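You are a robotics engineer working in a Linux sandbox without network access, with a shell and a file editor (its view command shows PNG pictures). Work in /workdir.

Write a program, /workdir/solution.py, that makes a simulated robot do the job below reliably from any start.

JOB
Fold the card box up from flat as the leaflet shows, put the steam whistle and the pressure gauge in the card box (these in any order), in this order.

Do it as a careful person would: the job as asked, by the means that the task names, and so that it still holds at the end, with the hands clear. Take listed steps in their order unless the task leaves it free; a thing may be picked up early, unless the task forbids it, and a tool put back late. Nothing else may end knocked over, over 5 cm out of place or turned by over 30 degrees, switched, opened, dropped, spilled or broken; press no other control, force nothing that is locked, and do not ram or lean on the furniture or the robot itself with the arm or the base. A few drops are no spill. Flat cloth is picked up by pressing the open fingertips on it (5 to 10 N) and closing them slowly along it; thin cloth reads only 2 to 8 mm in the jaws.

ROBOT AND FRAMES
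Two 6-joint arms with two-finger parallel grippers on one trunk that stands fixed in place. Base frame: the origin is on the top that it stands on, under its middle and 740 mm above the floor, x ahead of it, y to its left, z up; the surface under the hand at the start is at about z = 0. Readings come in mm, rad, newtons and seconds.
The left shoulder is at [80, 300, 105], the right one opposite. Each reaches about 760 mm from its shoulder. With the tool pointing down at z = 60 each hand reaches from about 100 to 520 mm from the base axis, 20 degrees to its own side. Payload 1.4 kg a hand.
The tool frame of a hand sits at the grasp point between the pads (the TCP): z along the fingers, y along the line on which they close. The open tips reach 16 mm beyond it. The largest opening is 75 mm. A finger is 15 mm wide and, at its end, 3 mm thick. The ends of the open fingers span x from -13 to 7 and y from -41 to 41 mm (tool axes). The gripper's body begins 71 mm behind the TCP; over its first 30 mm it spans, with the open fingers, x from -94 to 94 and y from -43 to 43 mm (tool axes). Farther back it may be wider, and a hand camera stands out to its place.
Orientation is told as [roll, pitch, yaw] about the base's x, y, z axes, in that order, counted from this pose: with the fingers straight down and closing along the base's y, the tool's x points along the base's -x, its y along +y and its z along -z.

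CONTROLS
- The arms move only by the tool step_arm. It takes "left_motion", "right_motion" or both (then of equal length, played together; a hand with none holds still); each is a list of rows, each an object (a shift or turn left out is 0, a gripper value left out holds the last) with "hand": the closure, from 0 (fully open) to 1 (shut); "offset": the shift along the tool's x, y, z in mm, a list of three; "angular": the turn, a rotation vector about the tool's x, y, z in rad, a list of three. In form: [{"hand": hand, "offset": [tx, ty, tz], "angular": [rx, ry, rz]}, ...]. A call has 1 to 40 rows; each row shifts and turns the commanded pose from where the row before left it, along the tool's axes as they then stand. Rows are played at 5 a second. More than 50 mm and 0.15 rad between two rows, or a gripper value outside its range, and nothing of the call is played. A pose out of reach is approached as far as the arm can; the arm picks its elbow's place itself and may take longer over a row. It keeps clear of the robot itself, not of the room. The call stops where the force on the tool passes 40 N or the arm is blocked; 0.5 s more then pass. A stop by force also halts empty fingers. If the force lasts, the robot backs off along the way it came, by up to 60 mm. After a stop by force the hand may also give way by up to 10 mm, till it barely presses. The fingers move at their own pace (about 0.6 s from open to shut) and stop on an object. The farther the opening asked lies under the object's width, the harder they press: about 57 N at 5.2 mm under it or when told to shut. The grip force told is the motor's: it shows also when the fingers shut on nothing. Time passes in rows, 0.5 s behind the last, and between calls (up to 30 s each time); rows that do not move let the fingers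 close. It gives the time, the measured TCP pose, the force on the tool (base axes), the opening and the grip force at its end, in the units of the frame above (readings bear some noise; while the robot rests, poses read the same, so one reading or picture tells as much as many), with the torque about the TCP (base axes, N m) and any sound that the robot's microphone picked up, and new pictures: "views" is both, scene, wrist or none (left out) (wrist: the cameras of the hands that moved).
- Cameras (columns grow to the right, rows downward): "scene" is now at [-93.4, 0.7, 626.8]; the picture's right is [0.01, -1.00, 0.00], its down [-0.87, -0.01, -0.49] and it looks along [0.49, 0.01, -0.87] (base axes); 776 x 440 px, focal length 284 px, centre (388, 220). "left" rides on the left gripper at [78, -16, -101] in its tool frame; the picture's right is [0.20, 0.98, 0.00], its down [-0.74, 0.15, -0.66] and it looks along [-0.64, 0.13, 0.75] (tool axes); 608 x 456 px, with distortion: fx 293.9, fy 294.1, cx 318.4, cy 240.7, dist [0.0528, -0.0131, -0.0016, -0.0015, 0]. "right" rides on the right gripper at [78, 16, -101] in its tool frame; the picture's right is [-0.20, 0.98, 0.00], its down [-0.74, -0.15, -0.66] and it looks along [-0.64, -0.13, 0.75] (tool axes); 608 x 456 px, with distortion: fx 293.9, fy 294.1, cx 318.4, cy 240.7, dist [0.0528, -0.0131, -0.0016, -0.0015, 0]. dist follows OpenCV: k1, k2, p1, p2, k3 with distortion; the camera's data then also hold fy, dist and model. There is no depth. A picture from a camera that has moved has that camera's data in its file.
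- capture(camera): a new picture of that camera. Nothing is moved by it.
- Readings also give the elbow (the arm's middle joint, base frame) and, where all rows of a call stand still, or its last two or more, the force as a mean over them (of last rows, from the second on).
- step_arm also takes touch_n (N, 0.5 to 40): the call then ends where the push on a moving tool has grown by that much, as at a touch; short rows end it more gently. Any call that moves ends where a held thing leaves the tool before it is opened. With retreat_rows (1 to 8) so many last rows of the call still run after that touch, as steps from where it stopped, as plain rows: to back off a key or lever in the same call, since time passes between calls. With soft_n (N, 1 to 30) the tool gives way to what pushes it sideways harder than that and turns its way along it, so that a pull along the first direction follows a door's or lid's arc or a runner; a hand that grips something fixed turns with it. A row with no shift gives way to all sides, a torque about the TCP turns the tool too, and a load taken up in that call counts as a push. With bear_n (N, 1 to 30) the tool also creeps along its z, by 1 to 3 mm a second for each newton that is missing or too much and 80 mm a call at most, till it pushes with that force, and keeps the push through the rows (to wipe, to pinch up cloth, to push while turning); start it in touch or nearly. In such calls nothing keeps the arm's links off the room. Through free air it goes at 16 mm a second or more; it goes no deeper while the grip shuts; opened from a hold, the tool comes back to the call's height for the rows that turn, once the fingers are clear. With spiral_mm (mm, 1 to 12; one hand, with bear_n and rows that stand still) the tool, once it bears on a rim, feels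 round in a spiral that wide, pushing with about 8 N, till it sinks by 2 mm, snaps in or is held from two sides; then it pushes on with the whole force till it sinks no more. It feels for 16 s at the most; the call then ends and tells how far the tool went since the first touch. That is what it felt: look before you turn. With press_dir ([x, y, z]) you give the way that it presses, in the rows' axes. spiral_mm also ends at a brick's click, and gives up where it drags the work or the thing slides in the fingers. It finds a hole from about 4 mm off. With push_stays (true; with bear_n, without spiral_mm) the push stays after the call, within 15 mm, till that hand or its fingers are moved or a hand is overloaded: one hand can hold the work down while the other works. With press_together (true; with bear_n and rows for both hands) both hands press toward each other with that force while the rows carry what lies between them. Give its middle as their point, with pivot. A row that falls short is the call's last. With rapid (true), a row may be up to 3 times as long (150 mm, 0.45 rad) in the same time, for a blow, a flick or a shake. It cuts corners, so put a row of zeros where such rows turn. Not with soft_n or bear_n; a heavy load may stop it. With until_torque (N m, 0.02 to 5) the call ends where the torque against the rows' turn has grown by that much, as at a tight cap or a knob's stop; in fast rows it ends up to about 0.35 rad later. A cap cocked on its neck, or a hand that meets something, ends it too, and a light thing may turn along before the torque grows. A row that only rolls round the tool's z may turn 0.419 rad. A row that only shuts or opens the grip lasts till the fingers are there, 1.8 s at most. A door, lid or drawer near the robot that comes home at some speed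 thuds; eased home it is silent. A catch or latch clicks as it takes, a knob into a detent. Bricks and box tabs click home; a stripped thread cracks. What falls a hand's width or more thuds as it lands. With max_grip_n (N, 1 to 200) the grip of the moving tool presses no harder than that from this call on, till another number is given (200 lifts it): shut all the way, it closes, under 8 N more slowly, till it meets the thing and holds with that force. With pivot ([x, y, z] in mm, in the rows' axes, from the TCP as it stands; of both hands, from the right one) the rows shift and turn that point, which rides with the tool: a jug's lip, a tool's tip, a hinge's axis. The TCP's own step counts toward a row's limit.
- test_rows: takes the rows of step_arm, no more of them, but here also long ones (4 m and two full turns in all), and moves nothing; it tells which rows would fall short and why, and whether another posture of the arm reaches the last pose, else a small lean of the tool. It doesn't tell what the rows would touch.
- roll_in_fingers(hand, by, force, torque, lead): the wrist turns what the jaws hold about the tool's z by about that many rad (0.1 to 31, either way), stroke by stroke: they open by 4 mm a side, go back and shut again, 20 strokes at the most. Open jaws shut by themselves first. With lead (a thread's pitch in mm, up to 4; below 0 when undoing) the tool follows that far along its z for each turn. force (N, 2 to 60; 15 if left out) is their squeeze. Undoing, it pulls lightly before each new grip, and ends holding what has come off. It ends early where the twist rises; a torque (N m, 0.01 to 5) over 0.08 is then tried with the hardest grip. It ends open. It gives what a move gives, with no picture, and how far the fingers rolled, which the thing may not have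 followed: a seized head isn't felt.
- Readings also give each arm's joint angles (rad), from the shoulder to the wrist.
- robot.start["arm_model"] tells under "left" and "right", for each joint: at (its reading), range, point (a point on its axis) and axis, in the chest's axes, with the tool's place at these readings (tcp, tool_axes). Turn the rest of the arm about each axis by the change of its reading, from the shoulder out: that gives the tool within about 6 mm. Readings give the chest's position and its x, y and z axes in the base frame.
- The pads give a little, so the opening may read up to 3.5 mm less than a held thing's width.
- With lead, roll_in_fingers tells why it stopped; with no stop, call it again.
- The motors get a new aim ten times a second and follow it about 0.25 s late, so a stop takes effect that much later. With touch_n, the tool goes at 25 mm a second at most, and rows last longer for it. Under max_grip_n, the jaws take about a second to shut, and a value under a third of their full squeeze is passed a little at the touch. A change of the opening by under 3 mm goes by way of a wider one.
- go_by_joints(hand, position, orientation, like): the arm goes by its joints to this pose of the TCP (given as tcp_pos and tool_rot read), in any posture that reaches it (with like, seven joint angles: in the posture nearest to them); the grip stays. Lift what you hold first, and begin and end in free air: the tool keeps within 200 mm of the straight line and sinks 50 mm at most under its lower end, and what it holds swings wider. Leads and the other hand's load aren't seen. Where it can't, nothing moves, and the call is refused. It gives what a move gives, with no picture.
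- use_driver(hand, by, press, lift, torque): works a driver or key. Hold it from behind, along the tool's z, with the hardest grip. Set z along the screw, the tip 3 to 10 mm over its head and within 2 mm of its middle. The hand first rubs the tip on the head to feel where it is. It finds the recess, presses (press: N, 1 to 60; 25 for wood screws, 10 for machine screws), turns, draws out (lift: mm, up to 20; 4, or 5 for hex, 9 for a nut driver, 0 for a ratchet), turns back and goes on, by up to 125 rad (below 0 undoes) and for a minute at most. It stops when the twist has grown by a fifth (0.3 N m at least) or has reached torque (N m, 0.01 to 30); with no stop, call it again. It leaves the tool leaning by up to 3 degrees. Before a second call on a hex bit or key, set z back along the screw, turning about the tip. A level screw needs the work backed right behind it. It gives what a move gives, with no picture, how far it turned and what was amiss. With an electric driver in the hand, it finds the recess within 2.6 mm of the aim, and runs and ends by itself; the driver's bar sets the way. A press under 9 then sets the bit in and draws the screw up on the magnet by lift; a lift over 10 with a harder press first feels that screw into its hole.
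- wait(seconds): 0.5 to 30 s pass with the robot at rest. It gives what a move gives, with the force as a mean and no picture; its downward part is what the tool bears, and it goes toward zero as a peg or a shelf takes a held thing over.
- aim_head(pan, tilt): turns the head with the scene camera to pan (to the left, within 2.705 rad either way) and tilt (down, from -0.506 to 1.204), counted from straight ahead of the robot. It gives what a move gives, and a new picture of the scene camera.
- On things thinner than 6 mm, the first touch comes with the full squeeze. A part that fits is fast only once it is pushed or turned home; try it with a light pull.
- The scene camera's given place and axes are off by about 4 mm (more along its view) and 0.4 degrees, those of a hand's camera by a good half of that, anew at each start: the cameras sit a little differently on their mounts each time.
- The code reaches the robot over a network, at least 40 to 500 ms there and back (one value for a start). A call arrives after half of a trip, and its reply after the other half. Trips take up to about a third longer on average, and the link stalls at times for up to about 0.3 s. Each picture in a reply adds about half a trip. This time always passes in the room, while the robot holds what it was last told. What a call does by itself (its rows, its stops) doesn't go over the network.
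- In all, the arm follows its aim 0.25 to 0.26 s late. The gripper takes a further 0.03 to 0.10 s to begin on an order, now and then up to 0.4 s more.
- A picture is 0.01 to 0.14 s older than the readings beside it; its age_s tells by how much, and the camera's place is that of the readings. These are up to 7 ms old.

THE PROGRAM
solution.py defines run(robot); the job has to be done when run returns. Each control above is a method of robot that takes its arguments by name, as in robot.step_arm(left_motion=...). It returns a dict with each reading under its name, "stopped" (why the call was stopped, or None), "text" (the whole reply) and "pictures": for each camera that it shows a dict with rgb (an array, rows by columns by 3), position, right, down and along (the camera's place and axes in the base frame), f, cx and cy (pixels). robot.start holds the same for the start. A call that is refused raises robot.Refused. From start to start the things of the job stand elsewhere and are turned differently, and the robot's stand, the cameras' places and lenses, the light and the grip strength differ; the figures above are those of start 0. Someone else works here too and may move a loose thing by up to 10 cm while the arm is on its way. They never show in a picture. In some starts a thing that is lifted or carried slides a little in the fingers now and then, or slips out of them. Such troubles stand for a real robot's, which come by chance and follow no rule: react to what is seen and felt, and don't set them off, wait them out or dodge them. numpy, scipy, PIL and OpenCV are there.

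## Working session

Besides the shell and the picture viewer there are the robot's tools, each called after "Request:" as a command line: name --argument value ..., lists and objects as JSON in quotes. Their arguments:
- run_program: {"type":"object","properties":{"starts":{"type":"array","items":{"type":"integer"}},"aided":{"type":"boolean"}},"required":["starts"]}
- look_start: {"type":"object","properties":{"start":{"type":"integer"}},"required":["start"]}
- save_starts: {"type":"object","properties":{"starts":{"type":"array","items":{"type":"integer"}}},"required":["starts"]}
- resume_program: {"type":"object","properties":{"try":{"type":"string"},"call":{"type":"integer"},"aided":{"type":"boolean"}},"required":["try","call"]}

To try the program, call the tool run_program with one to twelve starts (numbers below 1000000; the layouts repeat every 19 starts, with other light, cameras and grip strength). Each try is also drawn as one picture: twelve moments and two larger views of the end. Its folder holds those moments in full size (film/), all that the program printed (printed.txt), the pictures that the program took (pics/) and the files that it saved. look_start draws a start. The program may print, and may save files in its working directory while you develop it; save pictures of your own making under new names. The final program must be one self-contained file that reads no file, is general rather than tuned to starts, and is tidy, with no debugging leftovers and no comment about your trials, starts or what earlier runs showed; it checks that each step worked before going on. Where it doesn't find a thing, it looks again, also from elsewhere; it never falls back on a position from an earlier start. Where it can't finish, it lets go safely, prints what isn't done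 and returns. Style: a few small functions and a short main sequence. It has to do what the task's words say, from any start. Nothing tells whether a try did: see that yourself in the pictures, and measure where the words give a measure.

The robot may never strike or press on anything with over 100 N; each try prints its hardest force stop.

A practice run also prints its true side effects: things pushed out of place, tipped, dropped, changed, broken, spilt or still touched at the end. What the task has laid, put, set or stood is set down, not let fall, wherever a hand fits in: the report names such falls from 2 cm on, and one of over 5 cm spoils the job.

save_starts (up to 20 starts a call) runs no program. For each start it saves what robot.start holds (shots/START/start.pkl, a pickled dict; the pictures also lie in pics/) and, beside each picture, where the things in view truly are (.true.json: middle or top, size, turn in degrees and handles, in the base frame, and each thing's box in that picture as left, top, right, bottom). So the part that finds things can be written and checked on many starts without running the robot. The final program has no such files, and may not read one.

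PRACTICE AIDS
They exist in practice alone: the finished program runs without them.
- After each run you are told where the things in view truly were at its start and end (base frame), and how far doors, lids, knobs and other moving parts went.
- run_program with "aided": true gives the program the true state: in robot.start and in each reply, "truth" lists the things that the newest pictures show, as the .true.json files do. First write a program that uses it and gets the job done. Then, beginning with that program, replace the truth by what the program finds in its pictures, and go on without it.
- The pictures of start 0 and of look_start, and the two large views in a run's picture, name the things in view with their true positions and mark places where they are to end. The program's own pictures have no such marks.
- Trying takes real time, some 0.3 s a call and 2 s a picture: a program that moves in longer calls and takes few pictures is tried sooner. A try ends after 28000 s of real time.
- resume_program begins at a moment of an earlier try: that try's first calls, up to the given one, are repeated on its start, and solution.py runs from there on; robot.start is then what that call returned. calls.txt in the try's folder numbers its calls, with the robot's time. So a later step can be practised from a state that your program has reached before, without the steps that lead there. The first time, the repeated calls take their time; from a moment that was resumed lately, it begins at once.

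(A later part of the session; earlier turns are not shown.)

Request:
run_program --starts '[190,191,192,193,194,195,196,197,198,199]' --aided false

```text
start 190: the program ran to its end; ended at 895 s after 539 calls; force stops 0; side effects: none; picture: runs/060_start190/film.png
truly, at the start (base frame, mm): card box middle [286.0, -50.0, 2.0], turned -73.0 degrees; steam whistle middle [429.0, 269.0, 14.0], turned 179.0 degrees; card box inside top [290.0, -49.0, 3.0], turned -73.0 degrees; pressure gauge middle [302.0, -314.0, 12.0], turned -52.0 degrees; card box right inner wall middle [335.0, -214.0, 2.0], turned to 0.0 degrees (shut 90.0, open 0.0); card box right wall top middle [327.0, -189.0, 2.0], turned to 0.0 degrees (shut 90.0, open 0.0); card box right outer wall middle [319.0, -162.0, 2.0], turned to 0.0 degrees (shut 90.0, open 0.0); card box right back ear middle [400.0, -138.0, 2.0], turned to 0.0 degrees (shut 90.0, open 0.0); card box right front ear middle [238.0, -186.0, 2.0], turned to 0.0 degrees (shut 90.0, open 0.0); card box left back ear middle [333.0, 86.0, 2.0], turned to 0.0 degrees (shut 90.0, open 0.0); card box left inner wall middle [237.0, 115.0, 2.0], turned to 0.0 degrees (shut 90.0, open 0.0); card box left wall top middle [244.0, 89.0, 2.0], turned to 0.0 degrees (shut 90.0, open 0.0); card box back wall middle [368.0, -25.0, 2.0], turned to 0.0 degrees (shut 90.0, open 0.0); card box left outer wall middle [252.0, 63.0, 2.0], turned to 0.0 degrees (shut 90.0, open 0.0); card box front wall middle [204.0, -74.0, 2.0], turned to 0.0 degrees (shut 90.0, open 0.0); box leaflet middle [605.0, 37.0, 133.0], turned -88.0 degrees
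truly, at the end (base frame, mm): card box middle [258.0, -10.0, 1.0], turned -92.0 degrees; steam whistle middle [232.0, -8.0, 17.0], turned -1.0 degrees; card box inside top [262.0, -10.0, 3.0], turned -92.0 degrees; pressure gauge middle [281.0, -19.0, 14.0], turned -21.0 degrees; card box right wall top middle [255.0, -100.0, 49.0], turned to 93.5 degrees (shut 90.0, open 0.0); card box left wall top middle [261.0, 81.0, 49.0], turned to 93.2 degrees (shut 90.0, open 0.0); card box right outer wall middle [255.0, -103.0, 26.0], turned to 89.4 degrees (shut 90.0, open 0.0); card box left outer wall middle [261.0, 84.0, 26.0], turned to 89.4 degrees (shut 90.0, open 0.0); card box right inner wall middle [255.0, -96.0, 25.0], turned to 85.6 degrees (shut 90.0, open 0.0); card box left inner wall middle [261.0, 77.0, 26.0], turned to 85.9 degrees (shut 90.0, open 0.0); card box right front ear middle [220.0, -98.0, 25.0], turned to 89.5 degrees (shut 90.0, open 0.0); card box back wall middle [320.0, -12.0, 26.0], turned to 89.8 degrees (shut 90.0, open 0.0); card box front wall middle [196.0, -7.0, 26.0], turned to 89.4 degrees (shut 90.0, open 0.0); box leaflet middle [605.0, 37.0, 133.0], turned -88.0 degrees
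truly, parts that move: card box right inner wall turns from 90 (shut) to 0 (open) degrees: 0 at the start, -0.3 to 111.3 on the way, 85.6 at the end; card box right wall top turns from 90 (shut) to 0 (open) degrees: 0 at the start, -0.2 to 98.6 on the way, 93.5 at the end; card box right outer wall turns from 90 (shut) to 0 (open) degrees: 0 at the start, -0.2 to 90.6 on the way, 89.4 at the end; card box right back ear turns from 90 (shut) to 0 (open) degrees: 0 at the start, -78.8 to 157.7 on the way, 89.5 at the end; card box right front ear turns from 90 (shut) to 0 (open) degrees: 0 at the start, -78.9 to 160 on the way, 89.5 at the end; card box left back ear turns from 90 (shut) to 0 (open) degrees: 0 at the start, -77.9 to 161.8 on the way, 89.5 at the end; card box left inner wall turns from 90 (shut) to 0 (open) degrees: 0 at the start, -0.3 to 111.1 on the way, 85.9 at the end; card box left wall top turns from 90 (shut) to 0 (open) degrees: 0 at the start, -0.1 to 98.6 on the way, 93.2 at the end

start 191: the program ran to its end; ended at 881 s after 568 calls; force stops 3, the hardest at 40 N; side effects: none; picture: runs/060_start191/film.png
truly, at the start (base frame, mm): card box middle [372.0, -99.0, 2.0], turned -112.0 degrees; steam whistle middle [199.0, 165.0, 14.0], turned 126.0 degrees; card box inside top [376.0, -101.0, 3.0], turned -112.0 degrees; pressure gauge middle [307.0, -394.0, 12.0], turned 142.0 degrees; card box right back ear middle [407.0, -239.0, 2.0], turned to 0.0 degrees (shut 90.0, open 0.0); card box right inner wall middle [308.0, -259.0, 2.0], turned to 0.0 degrees (shut 90.0, open 0.0); card box right wall top middle [318.0, -234.0, 2.0], turned to 0.0 degrees (shut 90.0, open 0.0); card box right outer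 wall middle [328.0, -208.0, 2.0], turned to 0.0 degrees (shut 90.0, open 0.0); card box back wall middle [452.0, -131.0, 2.0], turned to -0.0 degrees (shut 90.0, open 0.0); card box right front ear middle [250.0, -176.0, 2.0], turned to 0.0 degrees (shut 90.0, open 0.0); card box left inner wall middle [436.0, 60.0, 2.0], turned to 0.0 degrees (shut 90.0, open 0.0); card box front wall middle [293.0, -67.0, 2.0], turned to 0.0 degrees (shut 90.0, open 0.0); card box left wall top middle [426.0, 35.0, 2.0], turned to 0.0 degrees (shut 90.0, open 0.0); card box left front ear middle [337.0, 41.0, 2.0], turned to 0.0 degrees (shut 90.0, open 0.0); box leaflet middle [609.0, -69.0, 133.0], turned -95.0 degrees; card box left outer wall middle [416.0, 10.0, 2.0], turned to 0.0 degrees (shut 90.0, open 0.0)
truly, at the end (base frame, mm): card box middle [261.0, -1.0, 1.0], turned -94.0 degrees; steam whistle middle [289.0, -1.0, 17.0], turned 175.0 degrees; card box inside top [265.0, -1.0, 3.0], turned -94.0 degrees; pressure gauge middle [231.0, 9.0, 14.0], turned -159.0 degrees; card box left wall top middle [268.0, 89.0, 49.0], turned to 93.3 degrees (shut 90.0, open 0.0); card box right wall top middle [254.0, -91.0, 49.0], turned to 93.5 degrees (shut 90.0, open 0.0); card box left outer wall middle [268.0, 93.0, 26.0], turned to 89.4 degrees (shut 90.0, open 0.0); card box right back ear middle [290.0, -93.0, 26.0], turned to 89.5 degrees (shut 90.0, open 0.0); card box left back ear middle [304.0, 86.0, 26.0], turned to 89.5 degrees (shut 90.0, open 0.0); card box right outer wall middle [253.0, -94.0, 26.0], turned to 89.4 degrees (shut 90.0, open 0.0); card box left inner wall middle [267.0, 86.0, 25.0], turned to 85.8 degrees (shut 90.0, open 0.0); card box right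 inner wall middle [254.0, -87.0, 25.0], turned to 85.6 degrees (shut 90.0, open 0.0); card box back wall middle [323.0, -6.0, 26.0], turned to 86.5 degrees (shut 90.0, open 0.0); card box front wall middle [199.0, 4.0, 26.0], turned to 88.1 degrees (shut 90.0, open 0.0); box leaflet middle [609.0, -69.0, 133.0], turned -95.0 degrees
truly, parts that move: card box right back ear turns from 90 (shut) to 0 (open) degrees: 0 at the start, -42.1 to 159.9 on the way, 89.5 at the end; card box right inner wall turns from 90 (shut) to 0 (open) degrees: 0 at the start, 0 to 111.2 on the way, 85.6 at the end; card box right wall top turns from 90 (shut) to 0 (open) degrees: 0 at the start, -0.1 to 98.4 on the way, 93.5 at the end; card box right outer wall turns from 90 (shut) to 0 (open) degrees: 0 at the start, -0.2 to 90.6 on the way, 89.4 at the end; card box back wall turns from 90 (shut) to 0 (open) degrees: -0 at the start, -0 to 151 on the way, 86.5 at the end; card box right front ear turns from 90 (shut) to 0 (open) degrees: 0 at the start, -77.3 to 162 on the way, 89.5 at the end; card box left inner wall turns from 90 (shut) to 0 (open) degrees: 0 at the start, -0.1 to 108.1 on the way, 85.8 at the end; card box front wall turns from 90 (shut) to 0 (open) degrees: 0 at the start, 0 to 160.6 on the way, 88.1 at the end

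start 192: the program ran to its end; ended at 899 s after 531 calls; force stops 0; side effects: none; picture: runs/060_start192/film.png
truly, at the start (base frame, mm): card box middle [336.0, -112.0, 2.0], turned 111.0 degrees; steam whistle middle [310.0, 263.0, 14.0], turned 117.0 degrees; card box inside top [333.0, -114.0, 3.0], turned 111.0 degrees; pressure gauge middle [421.0, -334.0, 12.0], turned -8.0 degrees; card box left inner wall middle [398.0, -272.0, 2.0], turned to 0.0 degrees (shut 90.0, open 0.0); card box left wall top middle [389.0, -247.0, 2.0], turned to 0.0 degrees (shut 90.0, open 0.0); card box left outer wall middle [379.0, -222.0, 2.0], turned to 0.0 degrees (shut 90.0, open 0.0); card box left back ear middle [300.0, -252.0, 2.0], turned to 0.0 degrees (shut 90.0, open 0.0); card box left front ear middle [457.0, -191.0, 2.0], turned to 0.0 degrees (shut 90.0, open 0.0); card box back wall middle [256.0, -143.0, 2.0], turned to 0.0 degrees (shut 90.0, open 0.0); card box front wall middle [416.0, -81.0, 2.0], turned to 0.0 degrees (shut 90.0, open 0.0); card box right front ear middle [373.0, 27.0, 2.0], turned to 0.0 degrees (shut 90.0, open 0.0); card box right inner wall middle [274.0, 48.0, 2.0], turned to 0.0 degrees (shut 90.0, open 0.0); box leaflet middle [608.0, -60.0, 133.0], turned -85.0 degrees; card box right wall top middle [284.0, 23.0, 2.0], turned to 0.0 degrees (shut 90.0, open 0.0); card box right outer wall middle [294.0, -3.0, 2.0], turned to 0.0 degrees (shut 90.0, open 0.0)
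truly, at the end (base frame, mm): card box middle [264.0, -6.0, 1.0], turned 91.0 degrees; steam whistle middle [292.0, 1.0, 17.0], turned 1.0 degrees; card box inside top [260.0, -6.0, 3.0], turned 91.0 degrees; pressure gauge middle [237.0, -17.0, 14.0], turned -19.0 degrees; card box left wall top middle [266.0, -96.0, 49.0], turned to 89.7 degrees (shut 90.0, open 0.0); card box left front ear middle [302.0, -95.0, 26.0], turned to 89.5 degrees (shut 90.0, open 0.0); card box left outer wall middle [266.0, -100.0, 26.0], turned to 89.4 degrees (shut 90.0, open 0.0); card box left inner wall middle [266.0, -92.0, 26.0], turned to 89.4 degrees (shut 90.0, open 0.0); card box right wall top middle [262.0, 84.0, 49.0], turned to 93.2 degrees (shut 90.0, open 0.0); card box right outer wall middle [262.0, 87.0, 26.0], turned to 89.4 degrees (shut 90.0, open 0.0); card box right inner wall middle [262.0, 80.0, 26.0], turned to 86.0 degrees (shut 90.0, open 0.0); card box front wall middle [327.0, -5.0, 26.0], turned to 86.9 degrees (shut 90.0, open 0.0); card box back wall middle [201.0, -7.0, 26.0], turned to 87.0 degrees (shut 90.0, open 0.0); box leaflet middle [608.0, -60.0, 133.0], turned -85.0 degrees
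truly, parts that move: card box left inner wall turns from 90 (shut) to 0 (open) degrees: 0 at the start, -0.1 to 110.9 on the way, 89.4 at the end; card box left wall top turns from 90 (shut) to 0 (open) degrees: 0 at the start, -0.1 to 98.5 on the way, 89.7 at the end; card box left outer wall turns from 90 (shut) to 0 (open) degrees: 0 at the start, -0.2 to 90.6 on the way, 89.4 at the end; card box left back ear turns from 90 (shut) to 0 (open) degrees: 0 at the start, -63.6 to 166.2 on the way, 89.5 at the end; card box left front ear turns from 90 (shut) to 0 (open) degrees: 0 at the start, -37.9 to 168.6 on the way, 89.5 at the end; card box back wall turns from 90 (shut) to 0 (open) degrees: 0 at the start, 0 to 156.2 on the way, 87 at the end; card box front wall turns from 90 (shut) to 0 (open) degrees: 0 at the start, 0 to 149.7 on the way, 86.9 at the end; card box right front ear turns from 90 (shut) to 0 (open) degrees: 0 at the start, -37.9 to 164.6 on the way, 89.5 at the end

start 193: the program ran to its end; ended at 788 s after 470 calls; force stops 0; side effects: none; picture: runs/060_start193/film.png
truly, at the start (base frame, mm): card box middle [313.0, 13.0, 2.0], turned 117.0 degrees; steam whistle middle [263.0, 331.0, 14.0], turned -137.0 degrees; card box inside top [310.0, 11.0, 3.0], turned 117.0 degrees; pressure gauge middle [306.0, -239.0, 12.0], turned 147.0 degrees; card box right front ear middle [336.0, 155.0, 2.0], turned to 0.0 degrees (shut 90.0, open 0.0); card box left inner wall middle [391.0, -140.0, 2.0], turned to 0.0 degrees (shut 90.0, open 0.0); card box left wall top middle [379.0, -116.0, 2.0], turned to 0.0 degrees (shut 90.0, open 0.0); card box left back ear middle [291.0, -129.0, 2.0], turned to 0.0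 degrees (shut 90.0, open 0.0); card box right inner wall middle [236.0, 166.0, 2.0], turned to 0.0 degrees (shut 90.0, open 0.0); card box left outer wall middle [366.0, -92.0, 2.0], turned to 0.0 degrees (shut 90.0, open 0.0); card box right wall top middle [248.0, 142.0, 2.0], turned to 0.0 degrees (shut 90.0, open 0.0); card box right outer wall middle [260.0, 118.0, 2.0], turned to 0.0 degrees (shut 90.0, open 0.0); card box front wall middle [390.0, 52.0, 2.0], turned to 0.0 degrees (shut 90.0, open 0.0); card box left front ear middle [441.0, -53.0, 2.0], turned to 0.0 degrees (shut 90.0, open 0.0); box leaflet middle [590.0, 96.0, 133.0], turned -87.0 degrees; card box right back ear middle [185.0, 79.0, 2.0], turned to 0.0 degrees (shut 90.0, open 0.0)
truly, at the end (base frame, mm): card box middle [270.0, -5.0, 1.0], turned 89.0 degrees; steam whistle middle [244.0, -7.0, 17.0], turned 179.0 degrees; card box inside top [266.0, -5.0, 3.0], turned 89.0 degrees; pressure gauge middle [298.0, 6.0, 14.0], turned 158.0 degrees; card box right wall top middle [272.0, 85.0, 49.0], turned to 93.4 degrees (shut 90.0, open 0.0); card box left wall top middle [268.0, -95.0, 49.0], turned to 93.5 degrees (shut 90.0, open 0.0); card box right outer wall middle [272.0, 89.0, 26.0], turned to 89.4 degrees (shut 90.0, open 0.0); card box left outer wall middle [268.0, -98.0, 26.0], turned to 89.4 degrees (shut 90.0, open 0.0); card box right front ear middle [307.0, 84.0, 25.0], turned to 89.5 degrees (shut 90.0, open 0.0); card box right inner wall middle [272.0, 82.0, 25.0], turned to 85.8 degrees (shut 90.0, open 0.0); card box left inner wall middle [268.0, -91.0, 25.0], turned to 85.7 degrees (shut 90.0, open 0.0); card box left back ear middle [233.0, -94.0, 25.0],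 turned to 89.5 degrees (shut 90.0, open 0.0); card box front wall middle [332.0, -6.0, 26.0], turned to 87.7 degrees (shut 90.0, open 0.0); card box back wall middle [208.0, -3.0, 26.0], turned to 88.8 degrees (shut 90.0, open 0.0); box leaflet middle [590.0, 96.0, 133.0], turned -87.0 degrees
truly, parts that move: card box right front ear turns from 90 (shut) to 0 (open) degrees: 0 at the start, -78.8 to 169.9 on the way, 89.5 at the end; card box left inner wall turns from 90 (shut) to 0 (open) degrees: 0 at the start, 0 to 110.5 on the way, 85.7 at the end; card box left wall top turns from 90 (shut) to 0 (open) degrees: 0 at the start, -0.4 to 98.4 on the way, 93.5 at the end; card box left back ear turns from 90 (shut) to 0 (open) degrees: 0 at the start, -78.9 to 166.9 on the way, 89.5 at the end; card box right inner wall turns from 90 (shut) to 0 (open) degrees: 0 at the start, 0 to 107.5 on the way, 85.8 at the end; card box left outer wall turns from 90 (shut) to 0 (open) degrees: 0 at the start, -0.2 to 90.6 on the way, 89.4 at the end; card box right wall top turns from 90 (shut) to 0 (open) degrees: 0 at the start, -0.5 to 98.6 on the way, 93.4 at the end; card box right outer wall turns from 90 (shut) to 0 (open) degrees: 0 at the start, -0.2 to 91.1 on the way, 89.4 at the end

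start 194: the program ran to its end; ended at 797 s after 478 calls; force stops 0; side effects: none; picture: runs/060_start194/film.png
truly, at the start (base frame, mm): card box middle [265.0, -60.0, 2.0], turned -18.0 degrees; steam whistle middle [350.0, 212.0, 14.0], turned -61.0 degrees; card box inside top [267.0, -57.0, 3.0], turned -18.0 degrees; pressure gauge middle [383.0, -317.0, 12.0], turned 111.0 degrees; card box right front ear middle [351.0, -176.0, 2.0], turned to 0.0 degrees (shut 90.0, open 0.0); card box right inner wall middle [429.0, -113.0, 2.0], turned to 0.0 degrees (shut 90.0, open 0.0); card box right wall top middle [403.0, -105.0, 2.0], turned to 0.0 degrees (shut 90.0, open 0.0); card box right outer wall middle [377.0, -96.0, 2.0], turned to 0.0 degrees (shut 90.0, open 0.0); card box front wall middle [239.0, -142.0, 2.0], turned to 0.0 degrees (shut 90.0, open 0.0); card box right back ear middle [402.0, -16.0, 2.0], turned to 0.0 degrees (shut 90.0, open 0.0); box leaflet middle [568.0, -34.0, 133.0], turned -88.0 degrees; card box back wall middle [292.0, 21.0, 2.0], turned to 0.0 degrees (shut 90.0, open 0.0); card box left back ear middle [180.0, 56.0, 2.0], turned to 0.0 degrees (shut 90.0, open 0.0); card box left front ear middle [128.0, -105.0, 2.0], turned to 0.0 degrees (shut 90.0, open 0.0); card box left outer wall middle [154.0, -24.0, 2.0], turned to 0.0 degrees (shut 90.0, open 0.0); card box left wall top middle [128.0, -16.0, 2.0], turned to 0.0 degrees (shut 90.0, open 0.0)
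truly, at the end (base frame, mm): card box middle [255.0, -6.0, 1.0], turned -91.0 degrees; steam whistle middle [228.0, -4.0, 17.0], turned 179.0 degrees; card box inside top [259.0, -7.0, 3.0], turned -91.0 degrees; pressure gauge middle [285.0, 1.0, 14.0], turned 156.0 degrees; card box left wall top middle [256.0, 84.0, 49.0], turned to 93.3 degrees (shut 90.0, open 0.0); card box right wall top middle [253.0, -97.0, 49.0], turned to 92.2 degrees (shut 90.0, open 0.0); card box left inner wall middle [256.0, 80.0, 25.0], turned to 85.9 degrees (shut 90.0, open 0.0); card box right outer wall middle [253.0, -100.0, 26.0], turned to 89.4 degrees (shut 90.0, open 0.0); card box right inner wall middle [253.0, -93.0, 26.0], turned to 87.0 degrees (shut 90.0, open 0.0); card box right front ear middle [218.0, -96.0, 26.0], turned to 89.5 degrees (shut 90.0, open 0.0); card box back wall middle [317.0, -7.0, 26.0], turned to 88.6 degrees (shut 90.0, open 0.0); card box front wall middle [192.0, -5.0, 26.0], turned to 87.2 degrees (shut 90.0, open 0.0); box leaflet middle [568.0, -34.0, 133.0], turned -88.0 degrees
truly, parts that move: card box right front ear turns from 90 (shut) to 0 (open) degrees: 0 at the start, -78.9 to 161.7 on the way, 89.5 at the end; card box right inner wall turns from 90 (shut) to 0 (open) degrees: 0 at the start, -0.3 to 110.9 on the way, 87 at the end; card box right wall top turns from 90 (shut) to 0 (open) degrees: 0 at the start, -0.1 to 98.3 on the way, 92.2 at the end; card box right outer wall turns from 90 (shut) to 0 (open) degrees: 0 at the start, -0.2 to 90.6 on the way, 89.4 at the end; card box front wall turns from 90 (shut) to 0 (open) degrees: 0 at the start, 0 to 161.3 on the way, 87.2 at the end; card box right back ear turns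 from 90 (shut) to 0 (open) degrees: 0 at the start, -78.9 to 162.7 on the way, 89.5 at the end; card box back wall turns from 90 (shut) to 0 (open) degrees: 0 at the start, -0.1 to 161.4 on the way, 88.6 at the end; card box left back ear turns from 90 (shut) to 0 (open) degrees: 0 at the start, -78.9 to 162.9 on the way, 89.5 at the end

start 195: the program ran to its end; ended at 819 s after 517 calls; force stops 0; side effects: none; picture: runs/060_start195/film.png
truly, at the start (base frame, mm): card box middle [319.0, 90.0, 2.0], turned -61.0 degrees; steam whistle middle [224.0, 328.0, 14.0], turned 126.0 degrees; card box inside top [322.0, 92.0, 3.0], turned -61.0 degrees; pressure gauge middle [380.0, -356.0, 12.0], turned -128.0 degrees; card box left back ear middle [336.0, 233.0, 2.0], turned to 0.0 degrees (shut 90.0, open 0.0); card box back wall middle [394.0, 132.0, 2.0], turned to 0.0 degrees (shut 90.0, open 0.0); card box left wall top middle [249.0, 217.0, 2.0], turned to 0.0 degrees (shut 90.0, open 0.0); card box left outer wall middle [262.0, 193.0, 2.0], turned to 0.0 degrees (shut 90.0, open 0.0); card box left inner wall middle [236.0, 241.0, 2.0], turned to 0.0 degrees (shut 90.0, open 0.0); card box right inner wall middle [401.0, -60.0, 2.0], turned to 0.0 degrees (shut 90.0, open 0.0); card box left front ear middle [188.0, 152.0, 2.0], turned to 0.0 degrees (shut 90.0, open 0.0); card box right wall top middle [389.0, -37.0, 2.0], turned to 0.0 degrees (shut 90.0, open 0.0); card box right front ear middle [301.0, -53.0, 2.0], turned to 0.0 degrees (shut 90.0, open 0.0); card box right back ear middle [449.0, 29.0, 2.0], turned to 0.0 degrees (shut 90.0, open 0.0); card box right outer wall middle [375.0, -13.0, 2.0], turned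 to 0.0 degrees (shut 90.0, open 0.0); card box front wall middle [244.0, 49.0, 2.0], turned to 0.0 degrees (shut 90.0, open 0.0)
truly, at the end (base frame, mm): card box middle [250.0, -1.0, 1.0], turned -91.0 degrees; steam whistle middle [276.0, 5.0, 17.0], turned -1.0 degrees; card box inside top [254.0, -1.0, 3.0], turned -91.0 degrees; pressure gauge middle [220.0, -12.0, 14.0], turned -20.0 degrees; card box right wall top middle [249.0, -91.0, 49.0], turned to 93.4 degrees (shut 90.0, open 0.0); card box left wall top middle [251.0, 90.0, 49.0], turned to 93.2 degrees (shut 90.0, open 0.0); card box right outer wall middle [249.0, -94.0, 26.0], turned to 89.4 degrees (shut 90.0, open 0.0); card box left outer wall middle [251.0, 93.0, 26.0], turned to 89.4 degrees (shut 90.0, open 0.0); card box right inner wall middle [249.0, -87.0, 25.0], turned to 85.7 degrees (shut 90.0, open 0.0); card box left inner wall middle [251.0, 86.0, 26.0], turned to 85.9 degrees (shut 90.0, open 0.0); card box back wall middle [313.0, -2.0, 26.0], turned to 86.5 degrees (shut 90.0, open 0.0); card box front wall middle [188.0, 0.0, 26.0], turned to 87.6 degrees (shut 90.0, open 0.0); box leaflet middle [582.0, 9.0, 133.0], turned -79.0 degrees; brass bonnet middle [205.0, 705.0, 39.0], turned 90.0 degrees
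truly, parts that move: card box left back ear turns from 90 (shut) to 0 (open) degrees: 0 at the start, -59.5 to 158.5 on the way, 89.5 at the end; card box back wall turns from 90 (shut) to 0 (open) degrees: 0 at the start, 0 to 156.3 on the way, 86.5 at the end; card box left wall top turns from 90 (shut) to 0 (open) degrees: 0 at the start, -0.7 to 98.4 on the way, 93.2 at the end; card box left outer wall turns from 90 (shut) to 0 (open) degrees: 0 at the start, -0.2 to 91.2 on the way, 89.4 at the end; card box left inner wall turns from 90 (shut) to 0 (open) degrees: 0 at the start, 0 to 108.3 on the way, 85.9 at the end; card box right inner wall turns from 90 (shut) to 0 (open) degrees: 0 at the start, -0.2 to 111.2 on the way, 85.7 at the end; card box left front ear turns from 90 (shut) to 0 (open) degrees: 0 at the start, -78.9 to 169.2 on the way, 89.5 at the end; card box right wall top turns from 90 (shut) to 0 (open) degrees: 0 at the start, -0.3 to 98.2 on the way, 93.4 at the end

start 196: the program ran to its end; ended at 932 s after 489 calls; force stops 0; side effects: none; picture: runs/060_start196/film.png
truly, at the start (base frame, mm): card box middle [282.0, 194.0, 2.0], turned 120.0 degrees; steam whistle middle [164.0, 412.0, 14.0], turned 78.0 degrees; card box inside top [279.0, 192.0, 3.0], turned 120.0 degrees; pressure gauge middle [277.0, -83.0, 12.0], turned -44.0 degrees; brass bonnet middle [205.0, 905.0, 39.0], turned 90.0 degrees; card box right inner wall middle [196.0, 342.0, 2.0], turned to 0.0 degrees (shut 90.0, open 0.0); card box right front ear middle [297.0, 337.0, 2.0], turned to 0.0 degrees (shut 90.0, open 0.0); card box right wall top middle [210.0, 319.0, 2.0], turned to 0.0 degrees (shut 90.0, open 0.0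); card box right outer wall middle [223.0, 295.0, 2.0], turned to 0.0 degrees (shut 90.0, open 0.0); card box left inner wall middle [368.0, 45.0, 2.0], turned to 0.0 degrees (shut 90.0, open 0.0); card box left wall top middle [355.0, 68.0, 2.0], turned to 0.0 degrees (shut 90.0, open 0.0); card box left back ear middle [268.0, 50.0, 2.0], turned to 0.0 degrees (shut 90.0, open 0.0); card box right back ear middle [151.0, 253.0, 2.0], turned to 0.0 degrees (shut 90.0, open 0.0); card box left outer wall middle [341.0, 92.0, 2.0], turned to 0.0 degrees (shut 90.0, open 0.0); card box front wall middle [356.0, 237.0, 2.0], turned to 0.0 degrees (shut 90.0, open 0.0); box leaflet middle [594.0, 107.0, 133.0], turned -88.0 degrees
truly, at the end (base frame, mm): card box middle [255.0, -3.0, 1.0], turned 89.0 degrees; steam whistle middle [230.0, 1.0, 17.0], turned -1.0 degrees; card box inside top [251.0, -3.0, 3.0], turned 89.0 degrees; pressure gauge middle [282.0, -11.0, 14.0], turned 21.0 degrees; card box left wall top middle [253.0, -93.0, 49.0], turned to 93.0 degrees (shut 90.0, open 0.0); card box left outer wall middle [253.0, -97.0, 26.0], turned to 89.4 degrees (shut 90.0, open 0.0); card box right wall top middle [257.0, 87.0, 49.0], turned to 93.4 degrees (shut 90.0, open 0.0); card box left inner wall middle [254.0, -89.0, 26.0], turned to 86.2 degrees (shut 90.0, open 0.0); card box right outer wall middle [257.0, 90.0, 26.0], turned to 89.4 degrees (shut 90.0, open 0.0); card box left back ear middle [218.0, -92.0, 25.0], turned to 89.5 degrees (shut 90.0, open 0.0); card box right inner wall middle [257.0, 83.0, 25.0], turned to 85.7 degrees (shut 90.0, open 0.0); card box front wall middle [318.0, -4.0, 26.0], turned to 88.3 degrees (shut 90.0, open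 0.0); card box back wall middle [193.0, -2.0, 26.0], turned to 88.8 degrees (shut 90.0, open 0.0); box leaflet middle [594.0, 107.0, 133.0], turned -88.0 degrees
truly, parts that move: card box right inner wall turns from 90 (shut) to 0 (open) degrees: 0 at the start, -0.3 to 110 on the way, 85.7 at the end; card box right front ear turns from 90 (shut) to 0 (open) degrees: 0 at the start, -75.2 to 160.7 on the way, 89.5 at the end; card box right wall top turns from 90 (shut) to 0 (open) degrees: 0 at the start, -0.1 to 98.4 on the way, 93.4 at the end; card box right outer wall turns from 90 (shut) to 0 (open) degrees: 0 at the start, -0.2 to 91.1 on the way, 89.4 at the end; card box left inner wall turns from 90 (shut) to 0 (open) degrees: 0 at the start, 0 to 111.2 on the way, 86.2 at the end; card box left wall top turns from 90 (shut) to 0 (open) degrees: 0 at the start, -0.2 to 98.7 on the way, 93 at the end; card box left back ear turns from 90 (shut) to 0 (open) degrees: 0 at the start, -78.9 to 161.9 on the way, 89.5 at the end; card box right back ear turns from 90 (shut) to 0 (open) degrees: 0 at the start, -78.9 to 165.9 on the way, 89.5 at the end

start 197: the program ran to its end; ended at 924 s after 533 calls; force stops 0; side effects: none; picture: runs/060_start197/film.png
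truly, at the start (base frame, mm): card box middle [302.0, 149.0, 2.0], turned 120.0 degrees; steam whistle middle [466.0, 448.0, 14.0], turned -116.0 degrees; card box inside top [298.0, 147.0, 3.0], turned 120.0 degrees; pressure gauge middle [217.0, -71.0, 12.0], turned 55.0 degrees; card box right front ear middle [316.0, 293.0, 2.0], turned to 0.0 degrees (shut 90.0, open 0.0); card box front wall middle [376.0, 192.0, 2.0], turned to 0.0 degrees (shut 90.0, open 0.0); card box right outer wall middle [243.0, 251.0, 2.0], turned to 0.0 degrees (shut 90.0, open 0.0); card box right wall top middle [229.0, 274.0, 2.0], turned to 0.0 degrees (shut 90.0, open 0.0); card box right inner wall middle [215.0, 298.0, 2.0], turned to 0.0 degrees (shut 90.0, open 0.0); card box left front ear middle [434.0, 91.0, 2.0], turned to 0.0 degrees (shut 90.0, open 0.0); card box right back ear middle [170.0, 208.0, 2.0], turned to 0.0 degrees (shut 90.0, open 0.0); card box left outer wall middle [361.0, 48.0, 2.0], turned to 0.0 degrees (shut 90.0, open 0.0); box leaflet middle [618.0, 121.0, 133.0], turned -93.0 degrees; card box back wall middle [228.0, 106.0, 2.0], turned to 0.0 degrees (shut 90.0, open 0.0); card box left wall top middle [375.0, 24.0, 2.0], turned to 0.0 degrees (shut 90.0, open 0.0); card box left inner wall middle [388.0, 1.0, 2.0], turned to 0.0 degrees (shut 90.0, open 0.0)
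truly, at the end (base frame, mm): card box middle [276.0, -19.0, 1.0], turned 86.0 degrees; steam whistle middle [305.0, -18.0, 17.0], turned 176.0 degrees; card box inside top [272.0, -19.0, 3.0], turned 86.0 degrees; pressure gauge middle [256.0, -4.0, 14.0], turned 23.0 degrees; card box left wall top middle [270.0, -109.0, 49.0], turned to 93.4 degrees (shut 90.0, open 0.0); card box left front ear middle [306.0, -111.0, 26.0], turned to 89.5 degrees (shut 90.0, open 0.0); card box left outer wall middle [270.0, -112.0, 26.0], turned to 89.4 degrees (shut 90.0, open 0.0); card box left inner wall middle [270.0, -105.0, 25.0], turned to 85.7 degrees (shut 90.0, open 0.0); card box left back ear middle [235.0, -106.0, 25.0], turned to 89.5 degrees (shut 90.0, open 0.0); card box right wall top middle [283.0, 71.0, 49.0], turned to 92.9 degrees (shut 90.0, open 0.0); card box right outer wall middle [283.0, 74.0, 26.0], turned to 89.4 degrees (shut 90.0, open 0.0); card box right inner wall middle [282.0, 67.0, 26.0], turned to 86.2 degrees (shut 90.0, open 0.0); card box right front ear middle [319.0, 69.0, 26.0], turned to 89.5 degrees (shut 90.0, open 0.0); card box front wall middle [339.0, -23.0, 26.0], turned to 86.1 degrees (shut 90.0, open 0.0); card box back wall middle [215.0, -15.0, 26.0], turned to 89.1 degrees (shut 90.0, open 0.0); box leaflet middle [618.0, 121.0, 133.0], turned -93.0 degrees
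truly, parts that move: card box right front ear turns from 90 (shut) to 0 (open) degrees: 0 at the start, -78.8 to 163.8 on the way, 89.5 at the end; card box front wall turns from 90 (shut) to 0 (open) degrees: 0 at the start, 0 to 161.1 on the way, 86.1 at the end; card box right outer wall turns from 90 (shut) to 0 (open) degrees: 0 at the start, -0.2 to 91.1 on the way, 89.4 at the end; card box right wall top turns from 90 (shut) to 0 (open) degrees: 0 at the start, -0.2 to 98.4 on the way, 92.9 at the end; card box right inner wall turns from 90 (shut) to 0 (open) degrees: 0 at the start, 0 to 110.3 on the way, 86.2 at the end; card box left front ear turns from 90 (shut) to 0 (open) degrees: 0 at the start, -78.8 to 157.2 on the way, 89.5 at the end; card box right back ear turns from 90 (shut) to 0 (open) degrees: 0 at the start, -78.8 to 162.3 on the way, 89.5 at the end; card box left outer wall turns from 90 (shut) to 0 (open) degrees: 0 at the start, -0.2 to 90.6 on the way, 89.4 at the end

start 198: the program ran to its end; ended at 833 s after 460 calls; force stops 0; side effects: none; picture: runs/060_start198/film.png
truly, at the start (base frame, mm): card box middle [213.0, -106.0, 2.0], turned -117.0 degrees; steam whistle middle [232.0, 162.0, 14.0], turned 166.0 degrees; card box inside top [216.0, -108.0, 3.0], turned -117.0 degrees; pressure gauge middle [388.0, -283.0, 12.0], turned 112.0 degrees; card box right back ear middle [236.0, -248.0, 2.0], turned to 0.0 degrees (shut 90.0, open 0.0); card box back wall middle [289.0, -144.0, 2.0], turned to 0.0 degrees (shut 90.0, open 0.0); card box right outer wall middle [160.0, -211.0, 2.0], turned to 0.0 degrees (shut 90.0, open 0.0); card box right wall top middle [148.0, -235.0, 2.0],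 turned to 0.0 degrees (shut 90.0, open 0.0); card box left back ear middle [340.0, -39.0, 2.0], turned to 0.0 degrees (shut 90.0, open 0.0); card box right inner wall middle [136.0, -259.0, 2.0], turned to 0.0 degrees (shut 90.0, open 0.0); card box left inner wall middle [290.0, 48.0, 2.0], turned to 0.0 degrees (shut 90.0, open 0.0); card box left wall top middle [278.0, 24.0, 2.0], turned to 0.0 degrees (shut 90.0, open 0.0); box leaflet middle [578.0, 8.0, 133.0], turned -90.0 degrees; card box left outer wall middle [265.0, -1.0, 2.0], turned to 0.0 degrees (shut 90.0, open 0.0); card box left front ear middle [190.0, 36.0, 2.0], turned to 0.0 degrees (shut 90.0, open 0.0); card box right front ear middle [85.0, -172.0, 2.0], turned to 0.0 degrees (shut 90.0, open 0.0)
truly, at the end (base frame, mm): card box middle [266.0, 5.0, 1.0], turned -90.0 degrees; steam whistle middle [239.0, 8.0, 17.0], turned -1.0 degrees; card box inside top [270.0, 5.0, 3.0], turned -90.0 degrees; pressure gauge middle [293.0, 15.0, 14.0], turned 156.0 degrees; card box left wall top middle [267.0, 96.0, 49.0], turned to 93.3 degrees (shut 90.0, open 0.0); card box right wall top middle [266.0, -85.0, 49.0], turned to 93.3 degrees (shut 90.0, open 0.0); card box left outer wall middle [267.0, 99.0, 26.0], turned to 89.4 degrees (shut 90.0, open 0.0); card box right outer wall middle [266.0, -88.0, 26.0], turned to 89.4 degrees (shut 90.0, open 0.0); card box left inner wall middle [267.0, 92.0, 25.0], turned to 85.8 degrees (shut 90.0, open 0.0); card box right inner wall middle [266.0, -81.0, 25.0], turned to 85.8 degrees (shut 90.0, open 0.0); card box right front ear middle [231.0, -85.0, 25.0], turned to 89.5 degrees (shut 90.0, open 0.0); card box back wall middle [328.0, 5.0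, 26.0], turned to 88.5 degrees (shut 90.0, open 0.0); card box front wall middle [204.0, 6.0, 26.0], turned to 88.3 degrees (shut 90.0, open 0.0); box leaflet middle [578.0, 8.0, 133.0], turned -90.0 degrees; brass bonnet middle [155.0, 705.0, 39.0], turned 90.0 degrees
truly, parts that move: card box right back ear turns from 90 (shut) to 0 (open) degrees: 0 at the start, -78.8 to 154.5 on the way, 89.5 at the end; card box back wall turns from 90 (shut) to 0 (open) degrees: 0 at the start, 0 to 161.2 on the way, 88.5 at the end; card box right outer wall turns from 90 (shut) to 0 (open) degrees: 0 at the start, -0.2 to 90.6 on the way, 89.4 at the end; card box right wall top turns from 90 (shut) to 0 (open) degrees: 0 at the start, -0.4 to 98.1 on the way, 93.3 at the end; card box left back ear turns from 90 (shut) to 0 (open) degrees: 0 at the start, -78.8 to 160.8 on the way, 89.5 at the end; card box right inner wall turns from 90 (shut) to 0 (open) degrees: 0 at the start, 0 to 106.1 on the way, 85.8 at the end; card box left inner wall turns from 90 (shut) to 0 (open) degrees: 0 at the start, -0.4 to 111.2 on the way, 85.8 at the end; card box left wall top turns from 90 (shut) to 0 (open) degrees: 0 at the start, 0 to 98.7 on the way, 93.3 at the end

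start 199: the program ran to its end; ended at 852 s after 468 calls; force stops 1, the hardest at 40 N; side effects: none; picture: runs/060_start199/film.png
truly, at the start (base frame, mm): card box middle [280.0, -25.0, 2.0], turned -89.0 degrees; steam whistle middle [399.0, 304.0, 14.0], turned 128.0 degrees; card box inside top [284.0, -25.0, 3.0], turned -89.0 degrees; pressure gauge middle [306.0, -299.0, 12.0], turned 131.0 degrees; card box right inner wall middle [284.0, -196.0, 2.0], turned to 0.0 degrees (shut 90.0, open 0.0); card box right back ear middle [367.0, -140.0, 2.0], turned to 0.0 degrees (shut 90.0, open 0.0); card box right wall top middle [283.0, -170.0, 2.0], turned to 0.0 degrees (shut 90.0, open 0.0); card box right outer wall middle [283.0, -142.0, 2.0], turned to 0.0 degrees (shut 90.0, open 0.0); card box left inner wall middle [276.0, 147.0, 2.0], turned to 0.0 degrees (shut 90.0, open 0.0); card box left back ear middle [362.0, 94.0, 2.0], turned to 0.0 degrees (shut 90.0, open 0.0); card box left wall top middle [277.0, 120.0, 2.0], turned to 0.0 degrees (shut 90.0, open 0.0); box leaflet middle [498.0, -62.0, 133.0], turned -90.0 degrees; card box left outer wall middle [277.0, 93.0, 2.0], turned to 0.0 degrees (shut 90.0, open 0.0); card box right front ear middle [198.0, -143.0, 2.0], turned to 0.0 degrees (shut 90.0, open 0.0); card box back wall middle [366.0, -23.0, 2.0], turned to -0.0 degrees (shut 90.0, open 0.0); card box left front ear middle [193.0, 90.0, 2.0], turned to 0.0 degrees (shut 90.0, open 0.0)
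truly, at the end (base frame, mm): card box middle [242.0, -10.0, 1.0], turned -90.0 degrees; steam whistle middle [217.0, -12.0, 17.0], turned -4.0 degrees; card box inside top [246.0, -10.0, 3.0], turned -90.0 degrees; pressure gauge middle [269.0, -20.0, 14.0], turned 24.0 degrees; card box right wall top middle [242.0, -100.0, 49.0], turned to 93.4 degrees (shut 90.0, open 0.0); card box right back ear middle [278.0, -100.0, 25.0], turned to 89.5 degrees (shut 90.0, open 0.0); card box right outer wall middle [242.0, -103.0, 26.0], turned to 89.4 degrees (shut 90.0, open 0.0); card box right inner wall middle [242.0, -96.0, 25.0], turned to 85.7 degrees (shut 90.0, open 0.0); card box left wall top middle [242.0, 81.0, 50.0], turned to 89.4 degrees (shut 90.0, open 0.0); card box right front ear middle [207.0, -100.0, 25.0], turned to 89.5 degrees (shut 90.0, open 0.0); card box left outer wall middle [242.0, 84.0, 26.0], turned to 89.4 degrees (shut 90.0, open 0.0); card box left inner wall middle [242.0, 77.0, 26.0], turned to 89.8 degrees (shut 90.0, open 0.0); card box back wall middle [305.0, -9.0, 26.0], turned to 88.0 degrees (shut 90.0, open 0.0); box leaflet middle [498.0, -62.0, 133.0], turned -90.0 degrees; card box front wall middle [180.0, -10.0, 26.0], turned to 88.2 degrees (shut 90.0, open 0.0)
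truly, parts that move: card box right inner wall turns from 90 (shut) to 0 (open) degrees: 0 at the start, 0 to 110.2 on the way, 85.7 at the end; card box right back ear turns from 90 (shut) to 0 (open) degrees: 0 at the start, -44.4 to 162.9 on the way, 89.5 at the end; card box right wall top turns from 90 (shut) to 0 (open) degrees: 0 at the start, -0.4 to 97.4 on the way, 93.4 at the end; card box right outer wall turns from 90 (shut) to 0 (open) degrees: 0 at the start, -0.2 to 90.6 on the way, 89.4 at the end; card box left inner wall turns from 90 (shut) to 0 (open) degrees: 0 at the start, 0 to 111 on the way, 89.8 at the end; card box left back ear turns from 90 (shut) to 0 (open) degrees: 0 at the start, -44.4 to 161.1 on the way, 89.5 at the end; card box left wall top turns from 90 (shut) to 0 (open) degrees: 0 at the start, -0.5 to 98.6 on the way, 89.4 at the end; card box left outer wall turns from 90 (shut) to 0 (open) degrees: 0 at the start, -0.2 to 91.9 on the way, 89.4 at the end
```

```bash
cd /workdir && cmp solution.py dev/final_v2.py && echo same && wc solution.py && ls && ls -d */060* 060* 2>/dev/null; find . -maxdepth 3 -path '*060*' | head -40
```

```text
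same
 1714 10818 86414 solution.py
__pycache__
dev
pics
runs
shots
solution.py
src
start0
runs/060_start190
runs/060_start191
runs/060_start192
runs/060_start193
runs/060_start194
runs/060_start195
runs/060_start196
runs/060_start197
runs/060_start198
runs/060_start199
./runs/060_start192
./runs/060_start192/film
./runs/060_start192/calls.txt
./runs/060_start192/solution.py
./runs/060_start192/printed.txt
./runs/060_start192/pics
./runs/060_start192/film.png
./runs/060_start193
./runs/060_start193/film
./runs/060_start193/calls.txt
./runs/060_start193/solution.py
./runs/060_start193/printed.txt
./runs/060_start193/pics
./runs/060_start193/film.png
./runs/060_start195
./runs/060_start195/film
./runs/060_start195/calls.txt
./runs/060_start195/solution.py
./runs/060_start195/printed.txt
./runs/060_start195/pics
./runs/060_start195/film.png
./runs/060_start197
./runs/060_start197/film
./runs/060_start197/calls.txt
./runs/060_start197/solution.py
./runs/060_start197/printed.txt
./runs/060_start197/pics
./runs/060_start197/film.png
./runs/060_start196
./runs/060_start196/film
./runs/060_start196/calls.txt
./runs/060_start196/solution.py
./runs/060_start196/printed.txt
./runs/060_start196/pics
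./runs/060_start196/film.png
./runs/060_start199
./runs/060_start199/film
./runs/060_start199/calls.txt
./runs/060_start199/solution.py
./runs/060_start199/printed.txt
```

View /workdir/runs/060_start191/film.png

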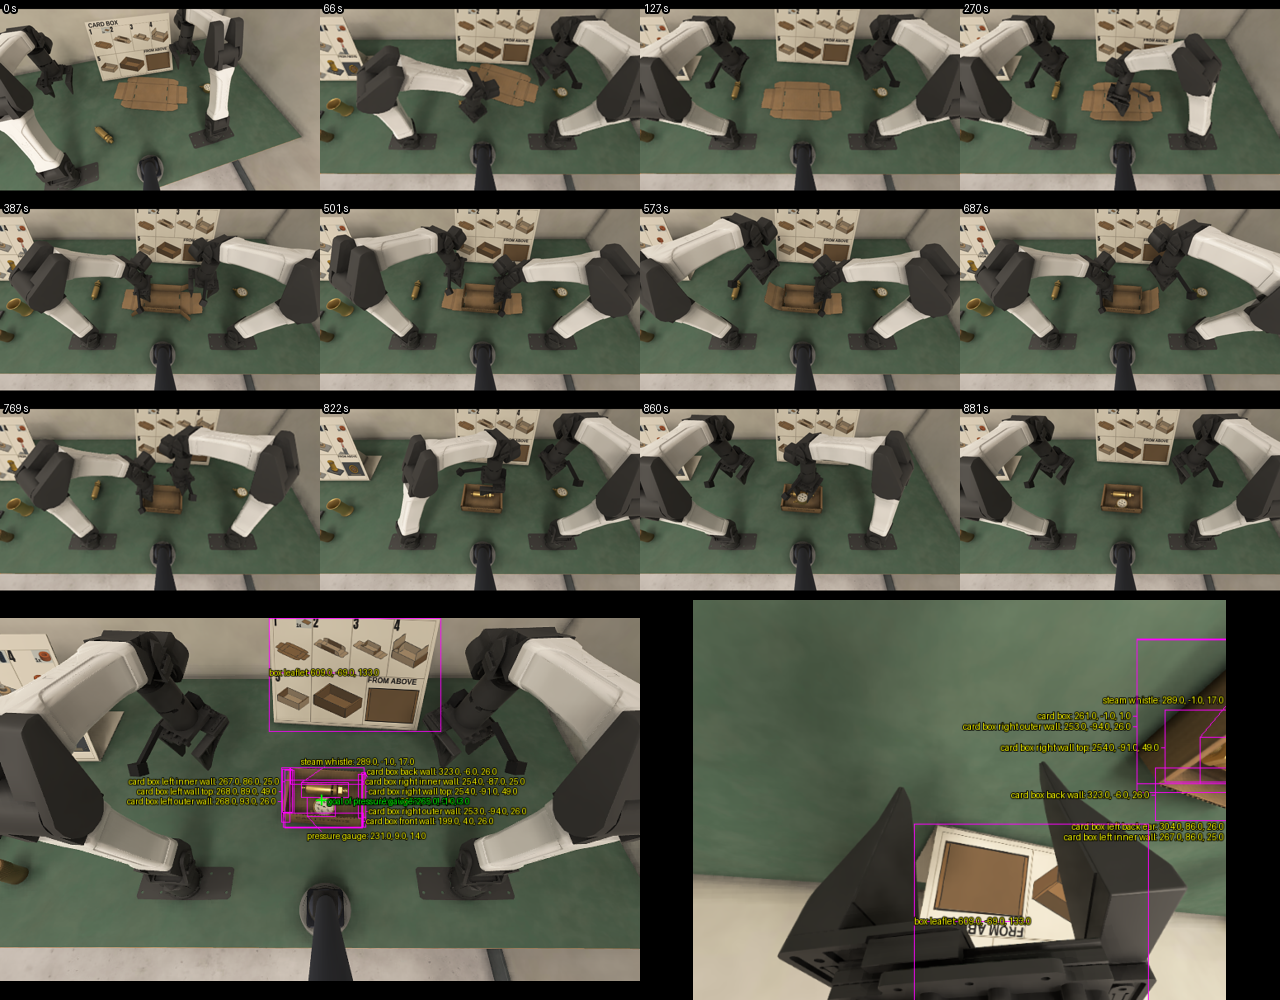

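```bash
cd /workdir && for d in runs/060_*; do echo "$d $(wc -l < $d/calls.txt) gbj=$(grep -c go_by_joints $d/calls.txt) printed=$(wc -c < $d/printed.txt)"; done; head -5 runs/060_start191/calls.txt; tail -30 runs/060_start191/calls.txt
```

```text
runs/060_start190 539 gbj=4 printed=0
runs/060_start191 568 gbj=8 printed=0
runs/060_start192 531 gbj=4 printed=0
runs/060_start193 470 gbj=2 printed=0
runs/060_start194 478 gbj=4 printed=0
runs/060_start195 517 gbj=5 printed=0
runs/060_start196 489 gbj=2 printed=0
runs/060_start197 533 gbj=2 printed=0
runs/060_start198 460 gbj=6 printed=0
runs/060_start199 468 gbj=6 printed=0
1 1.3 s aim_head
2 1.4 s capture
3 1.5 s capture
4 1.8 s capture
5 6.8 s step_arm
539 831.5 s test_rows
540 831.6 s test_rows
541 835.3 s step_arm
542 840.2 s step_arm
543 840.2 s capture
544 842.8 s step_arm
545 842.8 s capture
546 845.5 s step_arm
547 847.3 s step_arm
548 848.7 s step_arm
549 851.9 s step_arm
550 853.3 s step_arm
551 859.3 s step_arm
552 859.4 s capture
553 859.5 s capture
554 860.7 s step_arm
555 861.9 s step_arm
556 862.8 s step_arm
557 864.2 s step_arm
558 865.2 s step_arm
559 866.1 s step_arm
560 867.9 s step_arm
561 871.3 s step_arm
562 872.9 s step_arm
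563 873.0 s capture
564 873.1 s capture
565 873.4 s capture
566 873.5 s capture
567 877.7 s step_arm
568 881.3 s step_arm
```

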